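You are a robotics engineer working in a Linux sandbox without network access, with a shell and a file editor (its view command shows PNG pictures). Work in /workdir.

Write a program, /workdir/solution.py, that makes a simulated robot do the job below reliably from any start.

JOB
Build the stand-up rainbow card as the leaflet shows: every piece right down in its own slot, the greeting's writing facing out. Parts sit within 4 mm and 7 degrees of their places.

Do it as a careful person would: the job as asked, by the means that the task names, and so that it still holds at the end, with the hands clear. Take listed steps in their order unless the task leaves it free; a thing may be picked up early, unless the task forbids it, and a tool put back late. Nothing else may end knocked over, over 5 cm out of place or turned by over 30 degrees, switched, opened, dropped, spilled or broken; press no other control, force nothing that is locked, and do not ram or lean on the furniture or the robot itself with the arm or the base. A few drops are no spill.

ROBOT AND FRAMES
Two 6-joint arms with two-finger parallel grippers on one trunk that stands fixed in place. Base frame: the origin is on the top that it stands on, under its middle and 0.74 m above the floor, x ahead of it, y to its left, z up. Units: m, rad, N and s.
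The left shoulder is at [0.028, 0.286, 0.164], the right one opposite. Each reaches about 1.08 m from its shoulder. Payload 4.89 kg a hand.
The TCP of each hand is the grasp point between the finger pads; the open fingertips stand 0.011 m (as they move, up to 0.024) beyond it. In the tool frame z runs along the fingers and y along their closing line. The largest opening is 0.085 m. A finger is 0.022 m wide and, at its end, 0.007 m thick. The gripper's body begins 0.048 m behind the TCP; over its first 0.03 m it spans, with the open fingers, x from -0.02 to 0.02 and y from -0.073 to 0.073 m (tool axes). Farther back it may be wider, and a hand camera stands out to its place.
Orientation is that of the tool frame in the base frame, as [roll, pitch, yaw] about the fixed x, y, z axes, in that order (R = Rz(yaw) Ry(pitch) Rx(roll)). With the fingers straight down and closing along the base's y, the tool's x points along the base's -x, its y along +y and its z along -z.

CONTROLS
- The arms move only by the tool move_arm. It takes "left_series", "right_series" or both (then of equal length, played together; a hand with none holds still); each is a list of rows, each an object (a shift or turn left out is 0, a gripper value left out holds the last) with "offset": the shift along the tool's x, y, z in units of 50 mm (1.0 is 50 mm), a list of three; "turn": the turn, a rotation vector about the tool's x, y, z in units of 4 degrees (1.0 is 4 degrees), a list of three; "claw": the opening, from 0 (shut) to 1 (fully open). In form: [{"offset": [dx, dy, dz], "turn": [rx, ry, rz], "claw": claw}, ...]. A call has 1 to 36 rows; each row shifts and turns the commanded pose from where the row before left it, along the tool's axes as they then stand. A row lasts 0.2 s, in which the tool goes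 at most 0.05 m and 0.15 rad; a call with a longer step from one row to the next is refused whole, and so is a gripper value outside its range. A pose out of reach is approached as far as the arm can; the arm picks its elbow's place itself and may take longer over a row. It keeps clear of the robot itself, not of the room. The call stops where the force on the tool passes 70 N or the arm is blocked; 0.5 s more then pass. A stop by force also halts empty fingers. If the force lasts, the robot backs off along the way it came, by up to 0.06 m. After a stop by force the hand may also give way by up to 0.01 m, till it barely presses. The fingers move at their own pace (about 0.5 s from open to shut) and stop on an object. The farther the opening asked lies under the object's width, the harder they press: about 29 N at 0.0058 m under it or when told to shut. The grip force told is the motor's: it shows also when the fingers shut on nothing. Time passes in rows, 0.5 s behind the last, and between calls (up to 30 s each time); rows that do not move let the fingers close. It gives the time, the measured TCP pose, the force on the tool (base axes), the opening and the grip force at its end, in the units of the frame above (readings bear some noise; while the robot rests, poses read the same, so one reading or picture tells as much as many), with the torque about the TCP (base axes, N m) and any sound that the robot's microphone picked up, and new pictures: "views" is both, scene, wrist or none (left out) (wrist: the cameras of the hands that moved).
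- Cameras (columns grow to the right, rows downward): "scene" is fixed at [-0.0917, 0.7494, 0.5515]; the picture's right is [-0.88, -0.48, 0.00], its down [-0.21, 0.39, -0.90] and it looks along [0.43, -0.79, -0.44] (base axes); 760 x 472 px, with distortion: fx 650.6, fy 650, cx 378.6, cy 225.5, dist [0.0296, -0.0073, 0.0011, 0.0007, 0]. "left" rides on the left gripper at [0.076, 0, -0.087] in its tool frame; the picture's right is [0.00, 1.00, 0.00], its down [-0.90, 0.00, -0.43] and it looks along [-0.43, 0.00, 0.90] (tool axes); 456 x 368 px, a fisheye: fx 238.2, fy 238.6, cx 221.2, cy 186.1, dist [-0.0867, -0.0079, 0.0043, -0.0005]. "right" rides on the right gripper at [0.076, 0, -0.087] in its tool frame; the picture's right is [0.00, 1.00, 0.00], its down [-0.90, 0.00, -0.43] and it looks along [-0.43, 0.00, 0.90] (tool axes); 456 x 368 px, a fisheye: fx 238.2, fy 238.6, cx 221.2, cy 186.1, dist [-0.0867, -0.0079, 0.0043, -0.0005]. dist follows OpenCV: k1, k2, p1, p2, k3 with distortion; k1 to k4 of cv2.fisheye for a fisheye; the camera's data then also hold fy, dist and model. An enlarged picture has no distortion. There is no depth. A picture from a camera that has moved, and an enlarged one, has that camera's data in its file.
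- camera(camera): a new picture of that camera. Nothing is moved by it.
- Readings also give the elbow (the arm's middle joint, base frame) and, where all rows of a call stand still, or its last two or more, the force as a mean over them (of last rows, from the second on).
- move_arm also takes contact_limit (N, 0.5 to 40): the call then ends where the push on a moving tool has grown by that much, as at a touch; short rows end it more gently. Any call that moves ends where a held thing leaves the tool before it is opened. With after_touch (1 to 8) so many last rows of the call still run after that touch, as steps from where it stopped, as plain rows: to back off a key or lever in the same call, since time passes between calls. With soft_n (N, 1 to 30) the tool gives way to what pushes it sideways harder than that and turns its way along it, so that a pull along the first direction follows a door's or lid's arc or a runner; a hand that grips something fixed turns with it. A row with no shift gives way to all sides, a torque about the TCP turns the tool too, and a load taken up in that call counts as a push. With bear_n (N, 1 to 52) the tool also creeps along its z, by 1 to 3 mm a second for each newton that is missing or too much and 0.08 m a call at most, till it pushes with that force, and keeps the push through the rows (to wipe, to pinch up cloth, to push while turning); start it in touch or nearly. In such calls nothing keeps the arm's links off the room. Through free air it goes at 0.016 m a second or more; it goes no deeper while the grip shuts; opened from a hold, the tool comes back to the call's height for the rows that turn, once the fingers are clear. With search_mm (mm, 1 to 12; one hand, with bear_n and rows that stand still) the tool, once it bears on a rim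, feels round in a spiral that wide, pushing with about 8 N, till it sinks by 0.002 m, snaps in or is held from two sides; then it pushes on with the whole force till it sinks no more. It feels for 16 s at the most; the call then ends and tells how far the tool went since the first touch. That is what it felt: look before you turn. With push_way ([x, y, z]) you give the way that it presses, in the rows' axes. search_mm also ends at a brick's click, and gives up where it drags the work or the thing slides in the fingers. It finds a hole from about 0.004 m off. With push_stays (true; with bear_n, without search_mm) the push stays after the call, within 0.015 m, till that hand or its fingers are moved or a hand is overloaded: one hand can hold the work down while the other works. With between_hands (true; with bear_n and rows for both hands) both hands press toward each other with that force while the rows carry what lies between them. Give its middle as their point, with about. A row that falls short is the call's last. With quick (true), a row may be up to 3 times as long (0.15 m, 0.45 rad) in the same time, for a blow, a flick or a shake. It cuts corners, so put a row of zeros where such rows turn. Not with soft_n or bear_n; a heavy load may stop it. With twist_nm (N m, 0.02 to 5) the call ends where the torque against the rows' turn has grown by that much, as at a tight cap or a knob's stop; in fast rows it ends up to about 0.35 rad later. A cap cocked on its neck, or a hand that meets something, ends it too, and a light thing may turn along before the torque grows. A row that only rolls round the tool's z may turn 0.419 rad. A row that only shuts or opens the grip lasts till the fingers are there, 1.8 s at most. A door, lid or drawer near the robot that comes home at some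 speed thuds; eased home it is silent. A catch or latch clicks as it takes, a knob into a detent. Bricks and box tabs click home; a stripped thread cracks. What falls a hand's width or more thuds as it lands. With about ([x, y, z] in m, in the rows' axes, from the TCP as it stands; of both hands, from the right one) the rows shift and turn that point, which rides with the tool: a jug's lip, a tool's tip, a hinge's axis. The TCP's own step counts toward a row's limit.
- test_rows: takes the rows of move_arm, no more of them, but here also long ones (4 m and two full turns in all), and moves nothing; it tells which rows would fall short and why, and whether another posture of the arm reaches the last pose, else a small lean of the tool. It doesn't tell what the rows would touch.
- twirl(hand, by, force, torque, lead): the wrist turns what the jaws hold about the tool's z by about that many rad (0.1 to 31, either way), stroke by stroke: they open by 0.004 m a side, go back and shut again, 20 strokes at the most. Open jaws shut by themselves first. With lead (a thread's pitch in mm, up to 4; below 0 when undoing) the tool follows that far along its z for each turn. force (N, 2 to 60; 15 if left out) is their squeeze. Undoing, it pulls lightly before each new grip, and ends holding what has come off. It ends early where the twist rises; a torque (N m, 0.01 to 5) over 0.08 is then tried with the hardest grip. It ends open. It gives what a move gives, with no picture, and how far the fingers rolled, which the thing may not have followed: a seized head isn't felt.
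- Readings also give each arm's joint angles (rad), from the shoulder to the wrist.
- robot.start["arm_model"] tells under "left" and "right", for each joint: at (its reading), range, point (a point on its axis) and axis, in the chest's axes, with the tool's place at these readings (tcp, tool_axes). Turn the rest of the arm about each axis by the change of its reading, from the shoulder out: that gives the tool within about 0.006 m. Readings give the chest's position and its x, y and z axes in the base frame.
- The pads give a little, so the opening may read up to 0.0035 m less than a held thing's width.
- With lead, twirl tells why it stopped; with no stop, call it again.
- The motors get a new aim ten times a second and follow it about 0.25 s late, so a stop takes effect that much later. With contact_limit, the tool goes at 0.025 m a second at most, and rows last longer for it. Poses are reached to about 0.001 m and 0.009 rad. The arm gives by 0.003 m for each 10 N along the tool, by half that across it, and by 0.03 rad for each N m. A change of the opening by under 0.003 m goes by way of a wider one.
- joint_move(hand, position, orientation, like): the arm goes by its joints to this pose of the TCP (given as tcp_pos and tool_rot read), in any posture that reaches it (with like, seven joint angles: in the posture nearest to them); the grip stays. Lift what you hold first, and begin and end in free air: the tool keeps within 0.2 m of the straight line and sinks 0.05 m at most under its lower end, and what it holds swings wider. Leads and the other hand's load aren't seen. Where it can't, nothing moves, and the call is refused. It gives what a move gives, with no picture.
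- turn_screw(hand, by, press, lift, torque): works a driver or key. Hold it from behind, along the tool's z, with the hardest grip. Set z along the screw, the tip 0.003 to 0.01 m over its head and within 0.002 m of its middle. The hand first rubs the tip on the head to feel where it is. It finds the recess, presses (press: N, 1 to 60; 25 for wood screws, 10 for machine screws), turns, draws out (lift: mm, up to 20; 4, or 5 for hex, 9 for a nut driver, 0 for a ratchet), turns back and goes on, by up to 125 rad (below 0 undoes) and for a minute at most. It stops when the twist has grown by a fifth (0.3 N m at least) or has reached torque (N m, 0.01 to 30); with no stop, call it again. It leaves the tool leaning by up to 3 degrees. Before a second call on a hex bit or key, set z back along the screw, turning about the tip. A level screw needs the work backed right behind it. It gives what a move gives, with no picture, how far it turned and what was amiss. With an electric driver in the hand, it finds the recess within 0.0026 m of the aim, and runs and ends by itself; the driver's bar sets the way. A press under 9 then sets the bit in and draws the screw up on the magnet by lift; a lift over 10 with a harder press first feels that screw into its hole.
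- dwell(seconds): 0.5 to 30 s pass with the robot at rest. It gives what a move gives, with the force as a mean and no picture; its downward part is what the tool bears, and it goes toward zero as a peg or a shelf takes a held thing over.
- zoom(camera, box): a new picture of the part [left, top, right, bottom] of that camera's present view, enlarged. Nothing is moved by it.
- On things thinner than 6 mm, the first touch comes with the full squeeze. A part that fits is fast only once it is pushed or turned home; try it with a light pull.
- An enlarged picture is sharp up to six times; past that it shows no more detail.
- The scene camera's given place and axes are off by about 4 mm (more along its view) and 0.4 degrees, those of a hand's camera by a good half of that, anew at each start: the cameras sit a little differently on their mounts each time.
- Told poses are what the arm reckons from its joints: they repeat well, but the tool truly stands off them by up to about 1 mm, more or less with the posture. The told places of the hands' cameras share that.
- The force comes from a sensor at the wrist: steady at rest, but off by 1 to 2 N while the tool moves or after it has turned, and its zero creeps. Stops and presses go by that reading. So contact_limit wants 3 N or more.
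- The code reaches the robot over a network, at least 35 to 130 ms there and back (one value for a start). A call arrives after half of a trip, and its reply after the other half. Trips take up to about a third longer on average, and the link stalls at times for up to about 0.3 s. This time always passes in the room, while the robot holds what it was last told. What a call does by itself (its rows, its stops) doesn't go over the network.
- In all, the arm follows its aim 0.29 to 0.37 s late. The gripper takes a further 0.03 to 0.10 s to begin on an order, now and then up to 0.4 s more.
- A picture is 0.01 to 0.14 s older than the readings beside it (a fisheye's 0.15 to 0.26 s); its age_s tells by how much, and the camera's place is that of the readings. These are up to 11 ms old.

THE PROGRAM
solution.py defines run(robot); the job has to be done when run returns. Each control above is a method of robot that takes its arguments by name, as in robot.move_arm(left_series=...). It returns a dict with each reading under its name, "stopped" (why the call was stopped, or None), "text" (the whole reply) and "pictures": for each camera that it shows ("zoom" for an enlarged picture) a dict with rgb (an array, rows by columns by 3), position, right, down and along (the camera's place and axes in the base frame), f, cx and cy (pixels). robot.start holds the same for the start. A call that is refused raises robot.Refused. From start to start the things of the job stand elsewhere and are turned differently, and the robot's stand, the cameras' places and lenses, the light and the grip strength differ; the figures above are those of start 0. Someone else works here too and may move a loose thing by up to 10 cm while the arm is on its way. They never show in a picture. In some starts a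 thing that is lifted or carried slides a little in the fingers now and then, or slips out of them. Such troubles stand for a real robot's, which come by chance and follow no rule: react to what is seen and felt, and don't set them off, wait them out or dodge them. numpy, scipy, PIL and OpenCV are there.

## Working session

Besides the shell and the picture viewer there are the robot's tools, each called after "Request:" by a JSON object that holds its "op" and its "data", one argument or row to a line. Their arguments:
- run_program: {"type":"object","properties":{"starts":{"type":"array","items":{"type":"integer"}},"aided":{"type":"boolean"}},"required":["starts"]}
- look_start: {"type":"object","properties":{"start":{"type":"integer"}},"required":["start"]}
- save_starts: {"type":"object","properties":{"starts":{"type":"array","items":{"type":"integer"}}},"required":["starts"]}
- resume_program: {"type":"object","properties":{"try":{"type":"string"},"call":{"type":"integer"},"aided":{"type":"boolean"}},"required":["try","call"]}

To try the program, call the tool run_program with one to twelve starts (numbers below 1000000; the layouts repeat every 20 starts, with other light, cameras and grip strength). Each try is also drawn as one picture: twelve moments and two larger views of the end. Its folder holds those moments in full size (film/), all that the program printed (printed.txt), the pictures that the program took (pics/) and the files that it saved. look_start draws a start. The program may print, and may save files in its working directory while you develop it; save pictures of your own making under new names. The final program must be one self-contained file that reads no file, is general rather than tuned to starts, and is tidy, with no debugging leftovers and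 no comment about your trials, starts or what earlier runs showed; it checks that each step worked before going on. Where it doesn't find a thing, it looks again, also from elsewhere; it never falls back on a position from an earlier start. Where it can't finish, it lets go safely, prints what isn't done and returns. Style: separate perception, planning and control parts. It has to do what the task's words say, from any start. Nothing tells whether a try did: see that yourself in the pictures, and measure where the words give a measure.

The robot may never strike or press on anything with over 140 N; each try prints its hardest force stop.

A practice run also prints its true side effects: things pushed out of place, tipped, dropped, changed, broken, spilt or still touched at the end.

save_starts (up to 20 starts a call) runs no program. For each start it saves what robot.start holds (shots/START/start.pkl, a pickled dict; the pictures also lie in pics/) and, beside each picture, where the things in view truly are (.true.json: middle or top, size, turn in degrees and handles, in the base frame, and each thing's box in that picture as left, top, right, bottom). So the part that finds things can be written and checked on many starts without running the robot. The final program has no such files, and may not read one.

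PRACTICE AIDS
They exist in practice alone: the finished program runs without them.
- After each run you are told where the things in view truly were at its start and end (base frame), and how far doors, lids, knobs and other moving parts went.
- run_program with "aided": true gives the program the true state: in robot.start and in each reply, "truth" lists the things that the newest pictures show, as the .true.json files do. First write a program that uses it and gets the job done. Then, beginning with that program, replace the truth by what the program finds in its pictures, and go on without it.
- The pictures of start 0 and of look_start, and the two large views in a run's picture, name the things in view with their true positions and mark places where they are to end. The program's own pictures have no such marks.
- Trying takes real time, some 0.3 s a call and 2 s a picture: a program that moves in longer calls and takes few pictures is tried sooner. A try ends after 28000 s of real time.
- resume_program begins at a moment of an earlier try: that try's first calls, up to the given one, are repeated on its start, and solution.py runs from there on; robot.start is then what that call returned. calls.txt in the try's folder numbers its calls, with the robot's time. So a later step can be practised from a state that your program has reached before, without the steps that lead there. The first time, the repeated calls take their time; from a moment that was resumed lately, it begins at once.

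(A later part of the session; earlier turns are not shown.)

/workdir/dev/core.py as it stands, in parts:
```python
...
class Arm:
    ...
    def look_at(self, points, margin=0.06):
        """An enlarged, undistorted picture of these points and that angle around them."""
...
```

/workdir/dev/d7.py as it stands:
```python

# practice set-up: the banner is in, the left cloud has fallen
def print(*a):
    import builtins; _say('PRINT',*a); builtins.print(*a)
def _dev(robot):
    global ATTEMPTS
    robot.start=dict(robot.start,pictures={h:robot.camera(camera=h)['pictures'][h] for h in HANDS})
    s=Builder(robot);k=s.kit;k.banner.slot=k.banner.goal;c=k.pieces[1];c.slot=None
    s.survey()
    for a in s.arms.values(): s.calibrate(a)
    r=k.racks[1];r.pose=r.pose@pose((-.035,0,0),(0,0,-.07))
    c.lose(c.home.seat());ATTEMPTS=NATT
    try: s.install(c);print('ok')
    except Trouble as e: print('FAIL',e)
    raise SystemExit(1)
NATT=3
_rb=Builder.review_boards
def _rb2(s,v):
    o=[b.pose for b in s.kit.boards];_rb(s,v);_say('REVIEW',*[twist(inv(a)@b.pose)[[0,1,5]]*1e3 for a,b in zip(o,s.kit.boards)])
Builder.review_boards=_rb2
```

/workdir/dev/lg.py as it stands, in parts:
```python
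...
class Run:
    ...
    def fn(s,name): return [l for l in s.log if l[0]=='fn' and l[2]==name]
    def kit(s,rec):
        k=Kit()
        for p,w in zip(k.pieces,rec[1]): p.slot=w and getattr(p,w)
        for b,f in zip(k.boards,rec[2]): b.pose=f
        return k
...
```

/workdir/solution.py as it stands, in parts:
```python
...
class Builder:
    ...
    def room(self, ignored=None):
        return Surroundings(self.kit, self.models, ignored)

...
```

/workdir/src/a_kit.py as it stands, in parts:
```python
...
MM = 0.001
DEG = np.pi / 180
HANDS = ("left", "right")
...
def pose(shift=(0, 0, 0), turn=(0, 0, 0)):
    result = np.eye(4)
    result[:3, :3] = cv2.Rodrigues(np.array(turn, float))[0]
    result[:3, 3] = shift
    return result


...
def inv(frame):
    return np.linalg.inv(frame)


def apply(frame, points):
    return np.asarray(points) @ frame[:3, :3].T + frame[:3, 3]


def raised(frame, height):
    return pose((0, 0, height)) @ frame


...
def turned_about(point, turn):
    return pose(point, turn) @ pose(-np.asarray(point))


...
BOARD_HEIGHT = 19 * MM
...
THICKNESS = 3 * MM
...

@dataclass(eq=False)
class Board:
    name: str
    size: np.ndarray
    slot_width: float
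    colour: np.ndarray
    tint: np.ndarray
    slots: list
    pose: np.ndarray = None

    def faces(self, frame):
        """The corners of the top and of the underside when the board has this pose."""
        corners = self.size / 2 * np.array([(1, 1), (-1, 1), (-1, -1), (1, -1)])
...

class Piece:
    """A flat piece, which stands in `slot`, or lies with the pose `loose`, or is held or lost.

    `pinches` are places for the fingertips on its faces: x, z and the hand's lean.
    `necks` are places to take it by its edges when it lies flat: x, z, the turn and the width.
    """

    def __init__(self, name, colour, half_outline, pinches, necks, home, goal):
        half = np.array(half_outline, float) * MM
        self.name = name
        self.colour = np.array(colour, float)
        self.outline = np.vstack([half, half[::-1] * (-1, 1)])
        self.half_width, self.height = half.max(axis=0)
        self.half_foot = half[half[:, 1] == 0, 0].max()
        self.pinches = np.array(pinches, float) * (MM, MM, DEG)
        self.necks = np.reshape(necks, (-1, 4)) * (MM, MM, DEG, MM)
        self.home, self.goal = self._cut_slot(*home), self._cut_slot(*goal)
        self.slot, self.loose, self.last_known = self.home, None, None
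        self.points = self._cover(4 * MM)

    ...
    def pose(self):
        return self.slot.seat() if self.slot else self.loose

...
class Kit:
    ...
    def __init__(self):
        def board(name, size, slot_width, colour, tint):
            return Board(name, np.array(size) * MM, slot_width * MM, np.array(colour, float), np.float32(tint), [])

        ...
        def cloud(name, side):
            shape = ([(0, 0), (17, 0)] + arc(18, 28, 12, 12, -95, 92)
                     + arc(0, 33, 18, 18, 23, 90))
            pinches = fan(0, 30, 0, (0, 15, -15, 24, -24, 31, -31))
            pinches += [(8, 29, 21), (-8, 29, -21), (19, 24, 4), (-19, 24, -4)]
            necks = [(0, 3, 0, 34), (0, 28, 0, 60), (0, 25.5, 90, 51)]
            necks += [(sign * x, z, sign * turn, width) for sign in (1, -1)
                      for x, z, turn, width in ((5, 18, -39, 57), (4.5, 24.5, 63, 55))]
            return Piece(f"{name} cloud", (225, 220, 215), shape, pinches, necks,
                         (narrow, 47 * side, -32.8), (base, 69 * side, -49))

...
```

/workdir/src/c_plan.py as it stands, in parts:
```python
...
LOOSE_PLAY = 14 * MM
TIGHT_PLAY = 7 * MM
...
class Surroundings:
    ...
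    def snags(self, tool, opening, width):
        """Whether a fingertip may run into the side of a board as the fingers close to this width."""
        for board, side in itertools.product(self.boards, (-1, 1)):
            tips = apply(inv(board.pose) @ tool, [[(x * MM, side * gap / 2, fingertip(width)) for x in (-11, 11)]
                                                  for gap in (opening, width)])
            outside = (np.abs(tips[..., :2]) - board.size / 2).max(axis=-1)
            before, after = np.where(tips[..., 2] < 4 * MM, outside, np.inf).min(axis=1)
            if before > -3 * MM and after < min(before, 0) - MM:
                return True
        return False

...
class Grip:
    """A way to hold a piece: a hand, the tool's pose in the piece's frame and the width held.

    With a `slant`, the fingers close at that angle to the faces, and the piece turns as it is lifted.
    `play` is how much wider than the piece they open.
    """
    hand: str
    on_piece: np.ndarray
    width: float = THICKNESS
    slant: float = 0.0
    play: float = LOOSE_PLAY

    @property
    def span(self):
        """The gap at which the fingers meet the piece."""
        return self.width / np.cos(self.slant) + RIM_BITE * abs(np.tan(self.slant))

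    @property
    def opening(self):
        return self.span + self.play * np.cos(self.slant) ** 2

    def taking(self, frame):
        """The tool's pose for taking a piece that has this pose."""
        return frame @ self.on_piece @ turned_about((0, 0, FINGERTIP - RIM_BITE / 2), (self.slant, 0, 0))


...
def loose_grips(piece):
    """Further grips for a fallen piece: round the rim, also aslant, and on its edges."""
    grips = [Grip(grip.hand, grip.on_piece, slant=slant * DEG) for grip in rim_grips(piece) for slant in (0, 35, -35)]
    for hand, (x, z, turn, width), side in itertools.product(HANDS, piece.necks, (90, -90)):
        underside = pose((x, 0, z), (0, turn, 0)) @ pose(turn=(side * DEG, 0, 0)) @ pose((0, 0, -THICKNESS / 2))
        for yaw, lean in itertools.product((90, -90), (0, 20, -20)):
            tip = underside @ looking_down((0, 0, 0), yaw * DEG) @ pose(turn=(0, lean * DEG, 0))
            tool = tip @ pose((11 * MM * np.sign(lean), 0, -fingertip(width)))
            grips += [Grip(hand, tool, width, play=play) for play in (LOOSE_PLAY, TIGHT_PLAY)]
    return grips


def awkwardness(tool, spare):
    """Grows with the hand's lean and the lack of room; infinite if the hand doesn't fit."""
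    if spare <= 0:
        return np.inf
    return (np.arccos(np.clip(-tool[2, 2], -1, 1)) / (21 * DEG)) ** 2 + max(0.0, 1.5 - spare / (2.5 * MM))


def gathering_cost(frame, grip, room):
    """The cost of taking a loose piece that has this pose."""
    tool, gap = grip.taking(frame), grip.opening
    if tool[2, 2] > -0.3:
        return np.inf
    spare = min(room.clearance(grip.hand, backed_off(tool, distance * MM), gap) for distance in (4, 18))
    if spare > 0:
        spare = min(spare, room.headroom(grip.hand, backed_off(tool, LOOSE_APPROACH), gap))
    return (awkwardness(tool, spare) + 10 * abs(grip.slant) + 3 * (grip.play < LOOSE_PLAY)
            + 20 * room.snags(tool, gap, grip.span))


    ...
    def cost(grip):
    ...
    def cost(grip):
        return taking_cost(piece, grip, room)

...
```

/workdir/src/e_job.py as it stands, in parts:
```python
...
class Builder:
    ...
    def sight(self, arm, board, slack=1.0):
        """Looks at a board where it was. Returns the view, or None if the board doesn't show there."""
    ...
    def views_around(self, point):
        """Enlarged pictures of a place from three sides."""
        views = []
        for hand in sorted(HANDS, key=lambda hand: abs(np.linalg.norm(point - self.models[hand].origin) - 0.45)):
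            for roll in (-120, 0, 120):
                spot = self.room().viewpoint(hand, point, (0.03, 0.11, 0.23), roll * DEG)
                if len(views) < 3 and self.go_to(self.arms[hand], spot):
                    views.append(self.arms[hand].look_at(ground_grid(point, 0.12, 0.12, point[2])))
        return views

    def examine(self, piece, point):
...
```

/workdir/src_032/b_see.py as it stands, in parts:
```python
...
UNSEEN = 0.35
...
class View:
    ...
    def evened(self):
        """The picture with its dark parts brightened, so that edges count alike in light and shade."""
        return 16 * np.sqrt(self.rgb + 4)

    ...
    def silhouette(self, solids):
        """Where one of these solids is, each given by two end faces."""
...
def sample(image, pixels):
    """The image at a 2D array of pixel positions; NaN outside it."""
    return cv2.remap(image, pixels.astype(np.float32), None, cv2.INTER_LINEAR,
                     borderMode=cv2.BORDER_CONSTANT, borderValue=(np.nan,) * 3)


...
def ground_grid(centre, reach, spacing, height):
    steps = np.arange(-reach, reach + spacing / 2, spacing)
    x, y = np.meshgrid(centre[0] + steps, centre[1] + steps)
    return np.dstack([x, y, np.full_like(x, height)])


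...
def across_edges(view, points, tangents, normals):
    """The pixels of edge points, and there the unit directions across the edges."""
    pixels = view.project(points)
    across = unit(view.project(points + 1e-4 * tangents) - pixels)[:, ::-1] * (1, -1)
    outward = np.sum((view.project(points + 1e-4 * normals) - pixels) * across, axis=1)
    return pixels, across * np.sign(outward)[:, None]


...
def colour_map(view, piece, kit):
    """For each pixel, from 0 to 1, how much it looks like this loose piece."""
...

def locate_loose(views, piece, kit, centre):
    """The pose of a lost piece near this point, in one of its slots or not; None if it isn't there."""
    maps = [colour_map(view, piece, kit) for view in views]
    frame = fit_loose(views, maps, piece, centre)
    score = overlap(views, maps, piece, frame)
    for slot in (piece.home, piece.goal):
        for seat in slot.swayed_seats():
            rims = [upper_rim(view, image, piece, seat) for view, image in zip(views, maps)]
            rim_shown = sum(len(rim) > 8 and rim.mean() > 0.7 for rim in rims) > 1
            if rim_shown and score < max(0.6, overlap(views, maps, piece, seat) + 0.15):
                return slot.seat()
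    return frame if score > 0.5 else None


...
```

View /workdir/dev/m.png

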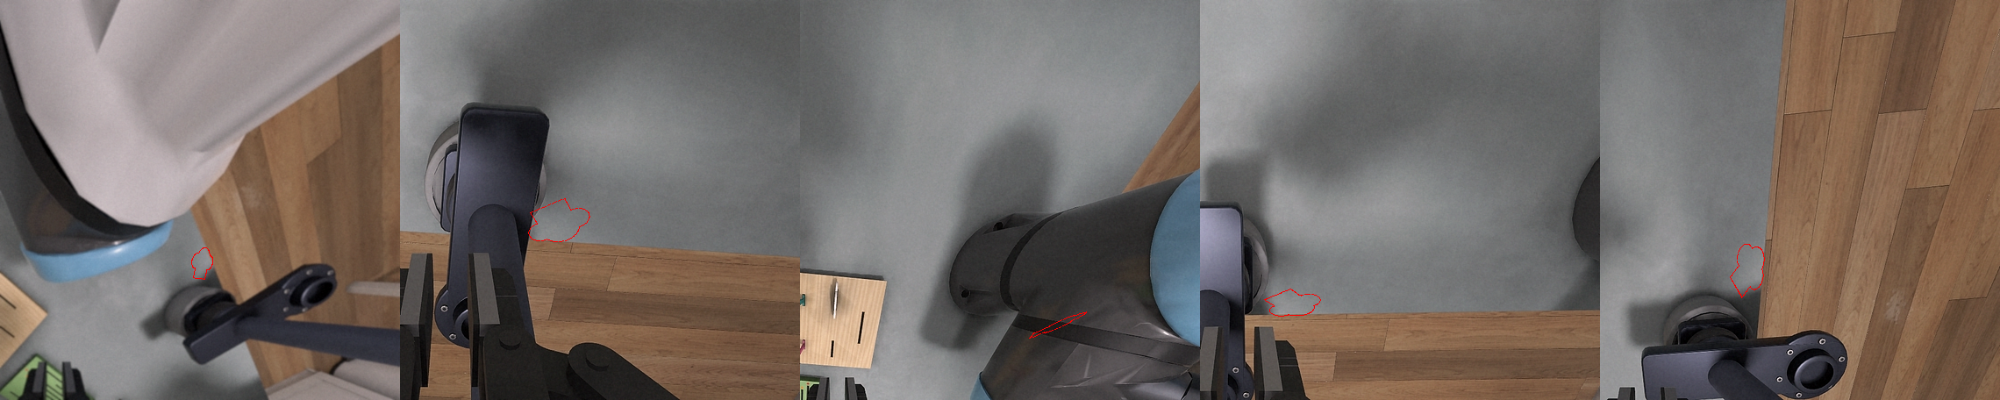

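```bash
cd /workdir && python3 - <<'E'
def rep(f,a,b):
    s=open(f).read(); assert s.count(a)==1,(f,a,s.count(a)); open(f,'w').write(s.replace(a,b))
S='src/b_see.py';P='src/c_plan.py';J='src/e_job.py'
rep(S,'''def locate_loose(views, piece, kit, centre):
''','''def outline_support(views, piece, frame):
    """The share of a piece's outline across which the pictures change sharply, if it has this pose."""
    changes = []
    for view in views:
        points, tangents, normals = piece.silhouette(apply(inv(frame), view.eye), 2 * MM)
        turn = frame[:3, :3].T
        pixels, across = across_edges(view, apply(frame, points), tangents @ turn, normals @ turn)
        inside, outside = sample(view.evened(), np.array([pixels - 2 * across, pixels + 2 * across]))
        changes.extend(np.linalg.norm(inside - outside, axis=1))
    return np.sum(np.array(changes) > 20) / max(np.isfinite(changes).sum(), 1)


def levelled(piece, frame):
    """This pose, or exactly flat on the table or on a board if the piece lies nearly so."""
    points = apply(frame, piece.points)
    middle, normal = points.mean(axis=0), frame[:3, 1] * np.sign(frame[2, 1])
    for level in np.array([0, BOARD_HEIGHT]) + THICKNESS / 2:
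        if np.abs(points[:, 2] - level).max() < 4.5 * MM:
            return raised(turned_about(middle, np.cross(normal, (0, 0, 1))) @ frame, level - middle[2])
    return frame


def locate_loose(views, piece, kit, centre):
''')
rep(S,"    return frame if score > 0.5 else None\n","    return levelled(piece, frame) if score > 0.5 and outline_support(views, piece, frame) > 0.4 else None\n")
rep(P,'''            outside = (np.abs(tips[..., :2]) - board.size / 2).max(axis=-1)
            before, after = np.where(tips[..., 2] < 4 * MM, outside, np.inf).min(axis=1)
            if before > -3 * MM and after < min(before, 0) - MM:
                return True
''','''            before, after = (np.abs(tips[..., :2]) - board.size / 2).max(axis=-1)
            heights = tips[1, :, 2]
            rests_on_top = np.any((heights < heights.min() + MM) & (before < -3 * MM))
            if not rests_on_top and np.any((heights < 8 * MM) & (after < np.minimum(before - MM, MM))):
                return True
''')
rep(J,'''        """Enlarged pictures of a place from three sides."""
        views = []
''','''        """Enlarged pictures of a place from three sides. A board right there is measured anew."""
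        views, boards = [], [board for board in self.kit.boards
                             if np.all(np.abs(apply(inv(board.pose), point)[:2]) < board.size / 2 + 0.04)]
''')
rep(J,'''                    views.append(self.arms[hand].look_at(ground_grid(point, 0.12, 0.12, point[2])))
''','''                    views.append(self.arms[hand].look_at(ground_grid(point, 0.12, 0.12, point[2])))
                    boards = [board for board in boards if not self.sight(self.arms[hand], board)]
''')
E
./mk.sh dev/d7.py
cat > dev/t_out.py <<'E'
from lg import *
o=[]
for d in sorted(glob.glob('runs/02[3-9]_*')+glob.glob('runs/0[3-9]*')):
    if not os.path.exists(d+'/log.pkl'): continue
    r=Run(d[5:8]+':'+d.split('start')[1])
    for l in r.fn('locate_loose'):
        if l[5] is None or l[5][2,2]>.999: continue
        K=r.kit(l[3][2]);p=[p for p in K.pieces if p.name==l[3][1][1]][0];F=l[5];z=apply(F,p.points)[:,2]*1e3
        s=outline_support([r.view(x) for x in l[3][0]],p,F)
        o.append((s,f"{d[6:8]} {p.name[:3]}{p.name.split()[-1][:2]} s{s:.2f} z{z.min():.1f}..{z.max():.1f}{'L' if levelled(p,F) is not F else ''}"))
print(*[x[1] for x in sorted(o)],sep=' | ')
E
python3 dev/t_out.py
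```

```text
43 lefcl s0.24 z89.7..133.1 | 43 lefcl s0.40 z0.5..13.9 | 43 lefcl s0.40 z0.2..21.0 | 43 lefcl s0.41 z1.0..29.7 | 43 lefcl s0.47 z0.1..29.4 | 31 purba s0.47 z26.6..156.3 | 31 pinba s0.55 z4.9..134.9 | 31 pinba s0.56 z4.7..134.9 | 31 pinba s0.59 z4.4..134.4 | 23 skypa s0.67 z19.6..161.2 | 29 skypa s0.71 z22.4..142.4 | 33 purba s0.78 z40.0..155.0 | 31 redar s0.82 z2.7..123.9 | 33 purba s0.82 z38.4..153.9 | 28 grear s0.86 z18.5..21.5L | 29 skypa s0.87 z21.5..147.0 | 29 skypa s0.93 z4.4..36.6 | 29 skypa s0.93 z2.5..85.3 | 29 skypa s0.95 z3.0..36.8 | 29 skypa s0.97 z4.5..85.3 | 29 skypa s0.97 z22.3..23.7L | 29 skypa s0.97 z20.5..23.4L | 29 skypa s0.98 z21.3..27.3 | 29 skypa s0.98 z21.3..28.7 | 29 skypa s0.98 z22.2..24.2L | 45 lefcl s0.98 z22.9..24.2L | 29 skypa s0.98 z22.0..29.0 | 41 lefcl s0.98 z3.8..4.4L | 44 lefcl s0.98 z22.7..22.9L | 44 lefcl s0.98 z22.7..23.8L | 29 skypa s0.98 z22.0..28.2 | 29 skypa s0.98 z22.3..25.9 | 29 skypa s0.98 z21.0..22.9L | 29 skypa s0.98 z22.6..27.4 | 23 bluar s0.99 z19.4..75.9 | 37 lefcl s0.99 z22.2..23.3L | 45 lefcl s0.99 z4.1..26.5 | 29 skypa s0.99 z20.5..26.6 | 28 lefcl s0.99 z22.3..24.4L | 28 lefcl s0.99 z22.7..24.4L | 28 lefcl s0.99 z22.8..23.8L | 31 lefcl s0.99 z22.3..22.5L | 41 lefcl s0.99 z22.4..23.2L | 39 lefcl s0.99 z3.3..24.3 | 40 lefcl s0.99 z23.5..24.3L | 41 lefcl s0.99 z5.8..23.8 | 42 lefcl s0.99 z2.9..24.0 | 31 purar s1.00 z0.6..23.7 | 23 lefcl s1.00 z22.7..23.7L | 37 lefcl s1.00 z22.2..22.8L | 39 lefcl s1.00 z3.9..28.4 | 24 purar s1.00 z19.2..21.1L | 24 bluar s1.00 z0.3..1.1L | 24 bluar s1.00 z1.3..2.3L
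```

```bash
cd /workdir && python3 - <<'E'
def rep(f,a,b):
    s=open(f).read(); assert s.count(a)==1,(f,a,s.count(a)); open(f,'w').write(s.replace(a,b))
S='src/b_see.py'
rep(S,'''def outline_support(views, piece, frame):
    """The share of a piece's outline across which the pictures change sharply, if it has this pose."""
    changes = []
    for view in views:
''','''def outline_support(views, maps, piece, frame):
    """The share of a piece's visible outline across which the pictures change sharply, if it has this pose."""
    changes = []
    for view, likely in zip(views, maps):
        image = np.where(likely[..., None] == np.float32(UNSEEN), np.float32("nan"), view.evened())
''')
rep(S,"sample(view.evened(), np.array([pixels - 2","sample(image, np.array([pixels - 2")
rep(S,"outline_support(views, piece, frame) > 0.4","outline_support(views, maps, piece, frame) > 0.55")
rep('dev/t_out.py',"s=outline_support([r.view(x) for x in l[3][0]],p,F)","V=[r.view(x) for x in l[3][0]];s=outline_support(V,[colour_map(v,p,K) for v in V],p,F)")
rep('dev/t_out.py',"sorted(o)]","sorted(o)[:14]]")
E
./mk.sh dev/d7.py; python3 dev/t_out.py; timeout 400 python3 dev/t_snag.py | cut -c1-120
```

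```text
43 lefcl s0.24 z89.7..133.1 | 43 lefcl s0.38 z0.2..21.0 | 43 lefcl s0.40 z0.5..13.9 | 43 lefcl s0.42 z1.0..29.7 | 43 lefcl s0.47 z0.1..29.4 | 33 purba s0.55 z40.0..155.0 | 33 purba s0.64 z38.4..153.9 | 31 purba s0.66 z26.6..156.3 | 23 skypa s0.67 z19.6..161.2 | 29 skypa s0.71 z22.4..142.4 | 31 pinba s0.73 z4.9..134.9 | 31 pinba s0.76 z4.7..134.9 | 31 pinba s0.84 z4.4..134.4 | 28 grear s0.86 z18.5..21.5L
46 max t 7.3
029_start3 678 sky panel [('l w3 x-110 z136 s-0.6 p14', 3.0), ('l w3 x-110 z93 s-0.6 p14', 3.2)]
037_start30349 52 left cloud [('r w34 x-0 z1 s0.0 p14', 1.7), ('l w57 x-7 z15 s0.0 p14', 2.6)]
037_start30349 75 left cloud [('r w34 x-0 z1 s0.0 p14', 2.0), ('l w57 x-7 z15 s0.0 p14', 2.9)]
039_start30349 95 left cloud [('l w3 x-36 z16 s-0.6 p14', 1.9), ('r w57 x7 z15 s0.0 p14', 2.7)]
041_start30349 56 left cloud [('r w34 x-0 z1 s0.0 p14', 2.1), ('l w57 x-7 z15 s0.0 p14', 2.9)]
041_start30349 141 left cloud [(None, 1.3), ('l w57 x7 z15 s0.0 p14', 2.6)]
044_start30349 56 left cloud [('r w34 x-0 z1 s0.0 p14', 1.2), ('l w57 x-7 z15 s0.0 p14', 1.5)]
045_start30349 81 left cloud [('r w51 x3 z26 s0.0 p14', 1.4), ('l w57 x-7 z15 s0.0 p14', 2.7)]
```

Request:
{"op": "resume_program", "data": {
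  "try": "034_start30349",
  "call": 101
}}

```text
start 30349: the program crashed; ended at 375 s after 123 calls; force stops 0; side effects: none; picture: runs/046_start30349/film.png
truly, at the start (base frame, m): slotted card base middle [0.372, -0.032, 0.01], turned 95.0 degrees; greeting banner middle [0.269, -0.258, 0.024], turned -87.0 degrees; paper cloud middle [0.318, -0.208, 0.03], turned -87.0 degrees; paper cloud middle [0.324, -0.302, 0.03], turned -87.0 degrees; purple rainbow arch middle [0.239, 0.217, 0.034], turned -82.0 degrees; blue rainbow arch middle [0.272, 0.221, 0.04], turned -82.0 degrees; green rainbow arch middle [0.306, 0.226, 0.046], turned -82.0 degrees; yellow rainbow arch middle [0.34, 0.231, 0.052], turned -82.0 degrees; orange rainbow arch middle [0.373, 0.236, 0.058], turned -82.0 degrees; red rainbow arch middle [0.407, 0.241, 0.064], turned -82.0 degrees; pink paper balloon middle [0.375, -0.21, 0.071], turned -87.0 degrees; teal paper balloon middle [0.379, -0.294, 0.083], turned -87.0 degrees; purple paper balloon middle [0.439, -0.288, 0.086], turned -87.0 degrees; paper sun middle [0.434, -0.208, 0.083], turned -87.0 degrees; sky panel middle [0.439, 0.246, 0.09], turned -82.0 degrees; rainbow card leaflet middle [0.607, -0.015, 0.133], turned -89.0 degrees
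truly, at the end (base frame, m): slotted card base middle [0.372, -0.032, 0.01], turned 95.0 degrees; greeting banner middle [0.434, -0.027, 0.024], turned 95.0 degrees; paper cloud middle [0.427, -0.097, 0.03], turned 95.0 degrees; paper cloud middle [0.322, -0.321, 0.03], turned -85.0 degrees; purple rainbow arch middle [0.239, 0.217, 0.034], turned -82.0 degrees; blue rainbow arch middle [0.272, 0.221, 0.04], turned -82.0 degrees; green rainbow arch middle [0.306, 0.226, 0.046], turned -82.0 degrees; yellow rainbow arch middle [0.34, 0.231, 0.052], turned -82.0 degrees; orange rainbow arch middle [0.373, 0.236, 0.058], turned -82.0 degrees; red rainbow arch middle [0.407, 0.241, 0.064], turned -82.0 degrees; pink paper balloon middle [0.371, -0.227, 0.071], turned -85.0 degrees; teal paper balloon middle [0.378, -0.311, 0.083], turned -85.0 degrees; purple paper balloon middle [0.438, -0.304, 0.086], turned -85.0 degrees; paper sun middle [0.431, -0.224, 0.083], turned -85.0 degrees; sky panel middle [0.439, 0.246, 0.09], turned -82.0 degrees; rainbow card leaflet middle [0.607, -0.015, 0.133], turned -89.0 degrees
The left cloud: the fingers did not close on it.
ok
```

Request:
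{"op": "resume_program", "data": {
  "try": "034_start30349",
  "call": 78
}}

```text
start 30349: the program crashed; ended at 286 s after 98 calls; force stops 0; side effects: none; picture: runs/047_start30349/film.png
truly, at the start (base frame, m): slotted card base middle [0.372, -0.032, 0.01], turned 95.0 degrees; greeting banner middle [0.269, -0.258, 0.024], turned -87.0 degrees; paper cloud middle [0.318, -0.208, 0.03], turned -87.0 degrees; paper cloud middle [0.324, -0.302, 0.03], turned -87.0 degrees; purple rainbow arch middle [0.239, 0.217, 0.034], turned -82.0 degrees; blue rainbow arch middle [0.272, 0.221, 0.04], turned -82.0 degrees; green rainbow arch middle [0.306, 0.226, 0.046], turned -82.0 degrees; yellow rainbow arch middle [0.34, 0.231, 0.052], turned -82.0 degrees; orange rainbow arch middle [0.373, 0.236, 0.058], turned -82.0 degrees; red rainbow arch middle [0.407, 0.241, 0.064], turned -82.0 degrees; pink paper balloon middle [0.375, -0.21, 0.071], turned -87.0 degrees; teal paper balloon middle [0.379, -0.294, 0.083], turned -87.0 degrees; purple paper balloon middle [0.439, -0.288, 0.086], turned -87.0 degrees; paper sun middle [0.434, -0.208, 0.083], turned -87.0 degrees; sky panel middle [0.439, 0.246, 0.09], turned -82.0 degrees; rainbow card leaflet middle [0.607, -0.015, 0.133], turned -89.0 degrees
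truly, at the end (base frame, m): slotted card base middle [0.372, -0.032, 0.01], turned 95.0 degrees; greeting banner middle [0.434, -0.027, 0.024], turned 95.0 degrees; paper cloud middle [0.426, -0.097, 0.03], turned 95.0 degrees; paper cloud middle [0.325, -0.302, 0.03], turned -87.0 degrees; purple rainbow arch middle [0.239, 0.217, 0.034], turned -82.0 degrees; blue rainbow arch middle [0.272, 0.221, 0.04], turned -82.0 degrees; green rainbow arch middle [0.306, 0.226, 0.046], turned -82.0 degrees; yellow rainbow arch middle [0.34, 0.231, 0.052], turned -82.0 degrees; orange rainbow arch middle [0.373, 0.236, 0.058], turned -82.0 degrees; red rainbow arch middle [0.407, 0.241, 0.064], turned -82.0 degrees; pink paper balloon middle [0.377, -0.209, 0.071], turned -87.0 degrees; teal paper balloon middle [0.382, -0.293, 0.083], turned -87.0 degrees; purple paper balloon middle [0.441, -0.288, 0.086], turned -87.0 degrees; paper sun middle [0.437, -0.208, 0.083], turned -87.0 degrees; sky panel middle [0.439, 0.246, 0.09], turned -82.0 degrees; narrow drying rack middle [0.355, -0.253, 0.01], turned -87.0 degrees
ok
```

```bash
cd /workdir; for r in 046 047; do echo == $r; grep "choose_grip\|hand_over ->\|PRINT\|Error" runs/${r}_start30349/trace.txt | cut -c1-130; done
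```

```text
== 046
[59 258.5]   choose_grip left cloud -> (Grip(left x-7 side-1.0 lean47 w57 z15 s0.0), False) cpu 1.7
[65 276.7] PRINT The left cloud: the fingers did not close on it.
[85 302.2]   choose_grip left cloud -> (Grip(right x-0 side1.0 lean70 w34 z1 s0.0), False) cpu 1.9
[102 340.7]   hand_over -> True cpu 0.4
[123 375.1] PRINT ok
== 047
[57 204.9]   choose_grip left cloud -> (Grip(right x-0 side1.0 lean70 w34 z1 s0.0), False) cpu 1.4
[75 246.9]   hand_over -> True cpu 0.3
[98 285.9] PRINT ok
```

```bash
cd /workdir && python3 - <<'E'
def rep(f,a,b):
    s=open(f).read(); assert s.count(a)==1,(f,a,s.count(a)); open(f,'w').write(s.replace(a,b))
S='src/b_see.py'
rep(S,'''def outline_support(views, maps, piece, frame):
    """The share of a piece's visible outline across which the pictures change sharply, if it has this pose."""
    changes = []
    for view, likely in zip(views, maps):
        image = np.where(likely[..., None] == np.float32(UNSEEN), np.float32("nan"), view.evened())
''','''def outline_support(views, piece, frame):
    """The share of a piece's outline across which the pictures change sharply, if it has this pose."""
    changes = []
    for view in views:
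''')
rep(S,"sample(image, np.array([pixels - 2","sample(view.evened(), np.array([pixels - 2")
rep(S,"outline_support(views, maps, piece, frame) > 0.55","outline_support(views, piece, frame) > 0.55")
E
f(){ grep -v "fit_board\|overlap\|colour_patches" runs/$1_start30349/trace.txt | awk -F'[][ ]' -v a=$2 -v b=$3 '$2>=a && $2<=b' | cut -c1-135; }; f 046 62 64; grep "locate_loose" runs/046_start30349/trace.txt | cut -c1-110; f 045 87 90
```

```text
[62 268.2]    move l 8 4 [ 300.3 -197.1   47.7] F [-0.3, 0.6, -0.4] gap 0.0713 0.0 
[63 271.1]    move l 12 4 [ 304.1 -196.3   37.2] F [-2.02, -0.62, 4.44] gap 0.0713 0.2 stopped in row 12 (left hand): TOUCH
[64 274.4]    move l 8  [ 303.6 -197.    45.3] F [0.75, 1.09, 6.64] gap 0.0 11.9 
[56 251.8]   locate_loose left cloud -> [  314.7   -208.46    20.5   1038.11 -1443.76 -1443.76] cpu 1.7
[84 302.2]   locate_loose left cloud -> [ 238.41 -235.89   20.5   543.78 1907.12 1907.12] cpu 1.6
[87 266.0]    move l 8 4 [ 286.7 -153.9   34.5] F [0.4, -0.3, 0.5] gap 0.064 0.0 
[88 268.7]    move l 12 4 [ 288.4 -154.6   23.9] F [-0.7, 0.4, 0.7] gap 0.0645 0.5 stopped in row 11 (left hand): TOUCH
[89 271.2]    move l 8  [ 288.6 -154.7   25.2] F [-0.67, 0.41, 3.16] gap 0.0551 21.6 
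[90 273.3]    move l 7 8 [ 288.5 -154.2   49.7] F [0.2, -0.2, 0.1] gap 0.0551 21.8 
```

```bash
cd /workdir && python3 - <<'E'
def rep(f,a,b):
    s=open(f).read(); assert s.count(a)==1,(f,a,s.count(a)); open(f,'w').write(s.replace(a,b))
K='src/a_kit.py';P='src/c_plan.py'
rep(K,'''class Piece:
''','''@dataclass
class Neck:
    """A place to take a piece by its edges, in millimetres and degrees. It has a `risk` if the piece may skid."""
    x: float
    z: float
    turn: float
    width: float
    risk: float = 0.0


class Piece:
''')
rep(K,"    `necks` are places to take it by its edges when it lies flat: x, z, the turn and the width.\n","    `necks` are for taking it when it lies flat.\n")
rep(K,"self.necks = np.reshape(necks, (-1, 4)) * (MM, MM, DEG, MM)","self.necks = [Neck(*neck) for neck in necks]")
rep(K,"[(sign * x, z, sign * turn, width) for","[(sign * x, z, sign * turn, width, 8) for")
rep(P,"    play: float = LOOSE_PLAY\n","    play: float = LOOSE_PLAY\n    risk: float = 0.0\n")
rep(P,"    `play` is how much wider than the piece they open.\n","    `play` is how much wider than the piece they open, and `risk` adds to the grip's cost.\n")
rep(P,'''    for hand, (x, z, turn, width), side in itertools.product(HANDS, piece.necks, (90, -90)):
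''','''    for hand, neck, side in itertools.product(HANDS, piece.necks, (90, -90)):
        x, z, turn, width = neck.x * MM, neck.z * MM, neck.turn * DEG, neck.width * MM
''')
rep(P,'''            grips += [Grip(hand, tool, width, play=play) for play in (LOOSE_PLAY, TIGHT_PLAY)]
''','''            grips += [Grip(hand, tool, width, risk=neck.risk),
                      Grip(hand, tool, width, play=TIGHT_PLAY, risk=neck.risk + 3)]
''')
rep(P,'''    return (awkwardness(tool, spare) + 10 * abs(grip.slant) + 3 * (grip.play < LOOSE_PLAY)
            + 20 * room.snags(tool, gap, grip.span))
''','''    return awkwardness(tool, spare) + 10 * abs(grip.slant) + grip.risk + 20 * room.snags(tool, gap, grip.span)
''')
E
./mk.sh final && cp solution.py dev/final_048.py && rm -rf src_048 && cp -r src src_048; awk 'length>120' solution.py | wc -l; python3 -m pyflakes solution.py 2>&1 | head -3; timeout 500 python3 dev/t_snag.py | cut -c1-120
```

```text
0
python3.13: No module named pyflakes
49 max t 7.8
029_start3 678 sky panel [('l w3 x-110 z136 s-0.6 p14', 3.3), ('l w3 x-110 z93 s-0.6 p14', 3.3)]
037_start30349 52 left cloud [('r w34 x-0 z1 s0.0 p14', 2.0), ('r w34 x-0 z1 s0.0 p7', 3.3)]
037_start30349 75 left cloud [('r w34 x-0 z1 s0.0 p14', 2.3), ('l w60 x0 z28 s0.0 p14', 3.0)]
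039_start30349 95 left cloud [('l w3 x-36 z16 s-0.6 p14', 2.1), ('r w34 x-0 z1 s0.0 p7', 3.5)]
041_start30349 56 left cloud [('r w34 x-0 z1 s0.0 p14', 2.2), ('l w51 x-3 z26 s0.0 p14', 3.0)]
041_start30349 141 left cloud [(None, 1.2), ('l w57 x7 z15 s0.0 p14', 2.4)]
044_start30349 56 left cloud [('r w34 x-0 z1 s0.0 p14', 1.8), ('r w34 x0 z3 s0.0 p7', 2.3)]
045_start30349 81 left cloud [('r w51 x3 z26 s0.0 p14', 1.3), ('r w34 x0 z5 s0.0 p7', 3.2)]
046_start30349 56 left cloud [('r w34 x-0 z1 s0.0 p14', 1.2), ('l w57 x-7 z15 s0.0 p14', 2.6)]
046_start30349 84 left cloud [('r w34 x-0 z3 s0.0 p14', 2.1), ('r w34 x-0 z1 s0.0 p14', 3.1)]
```

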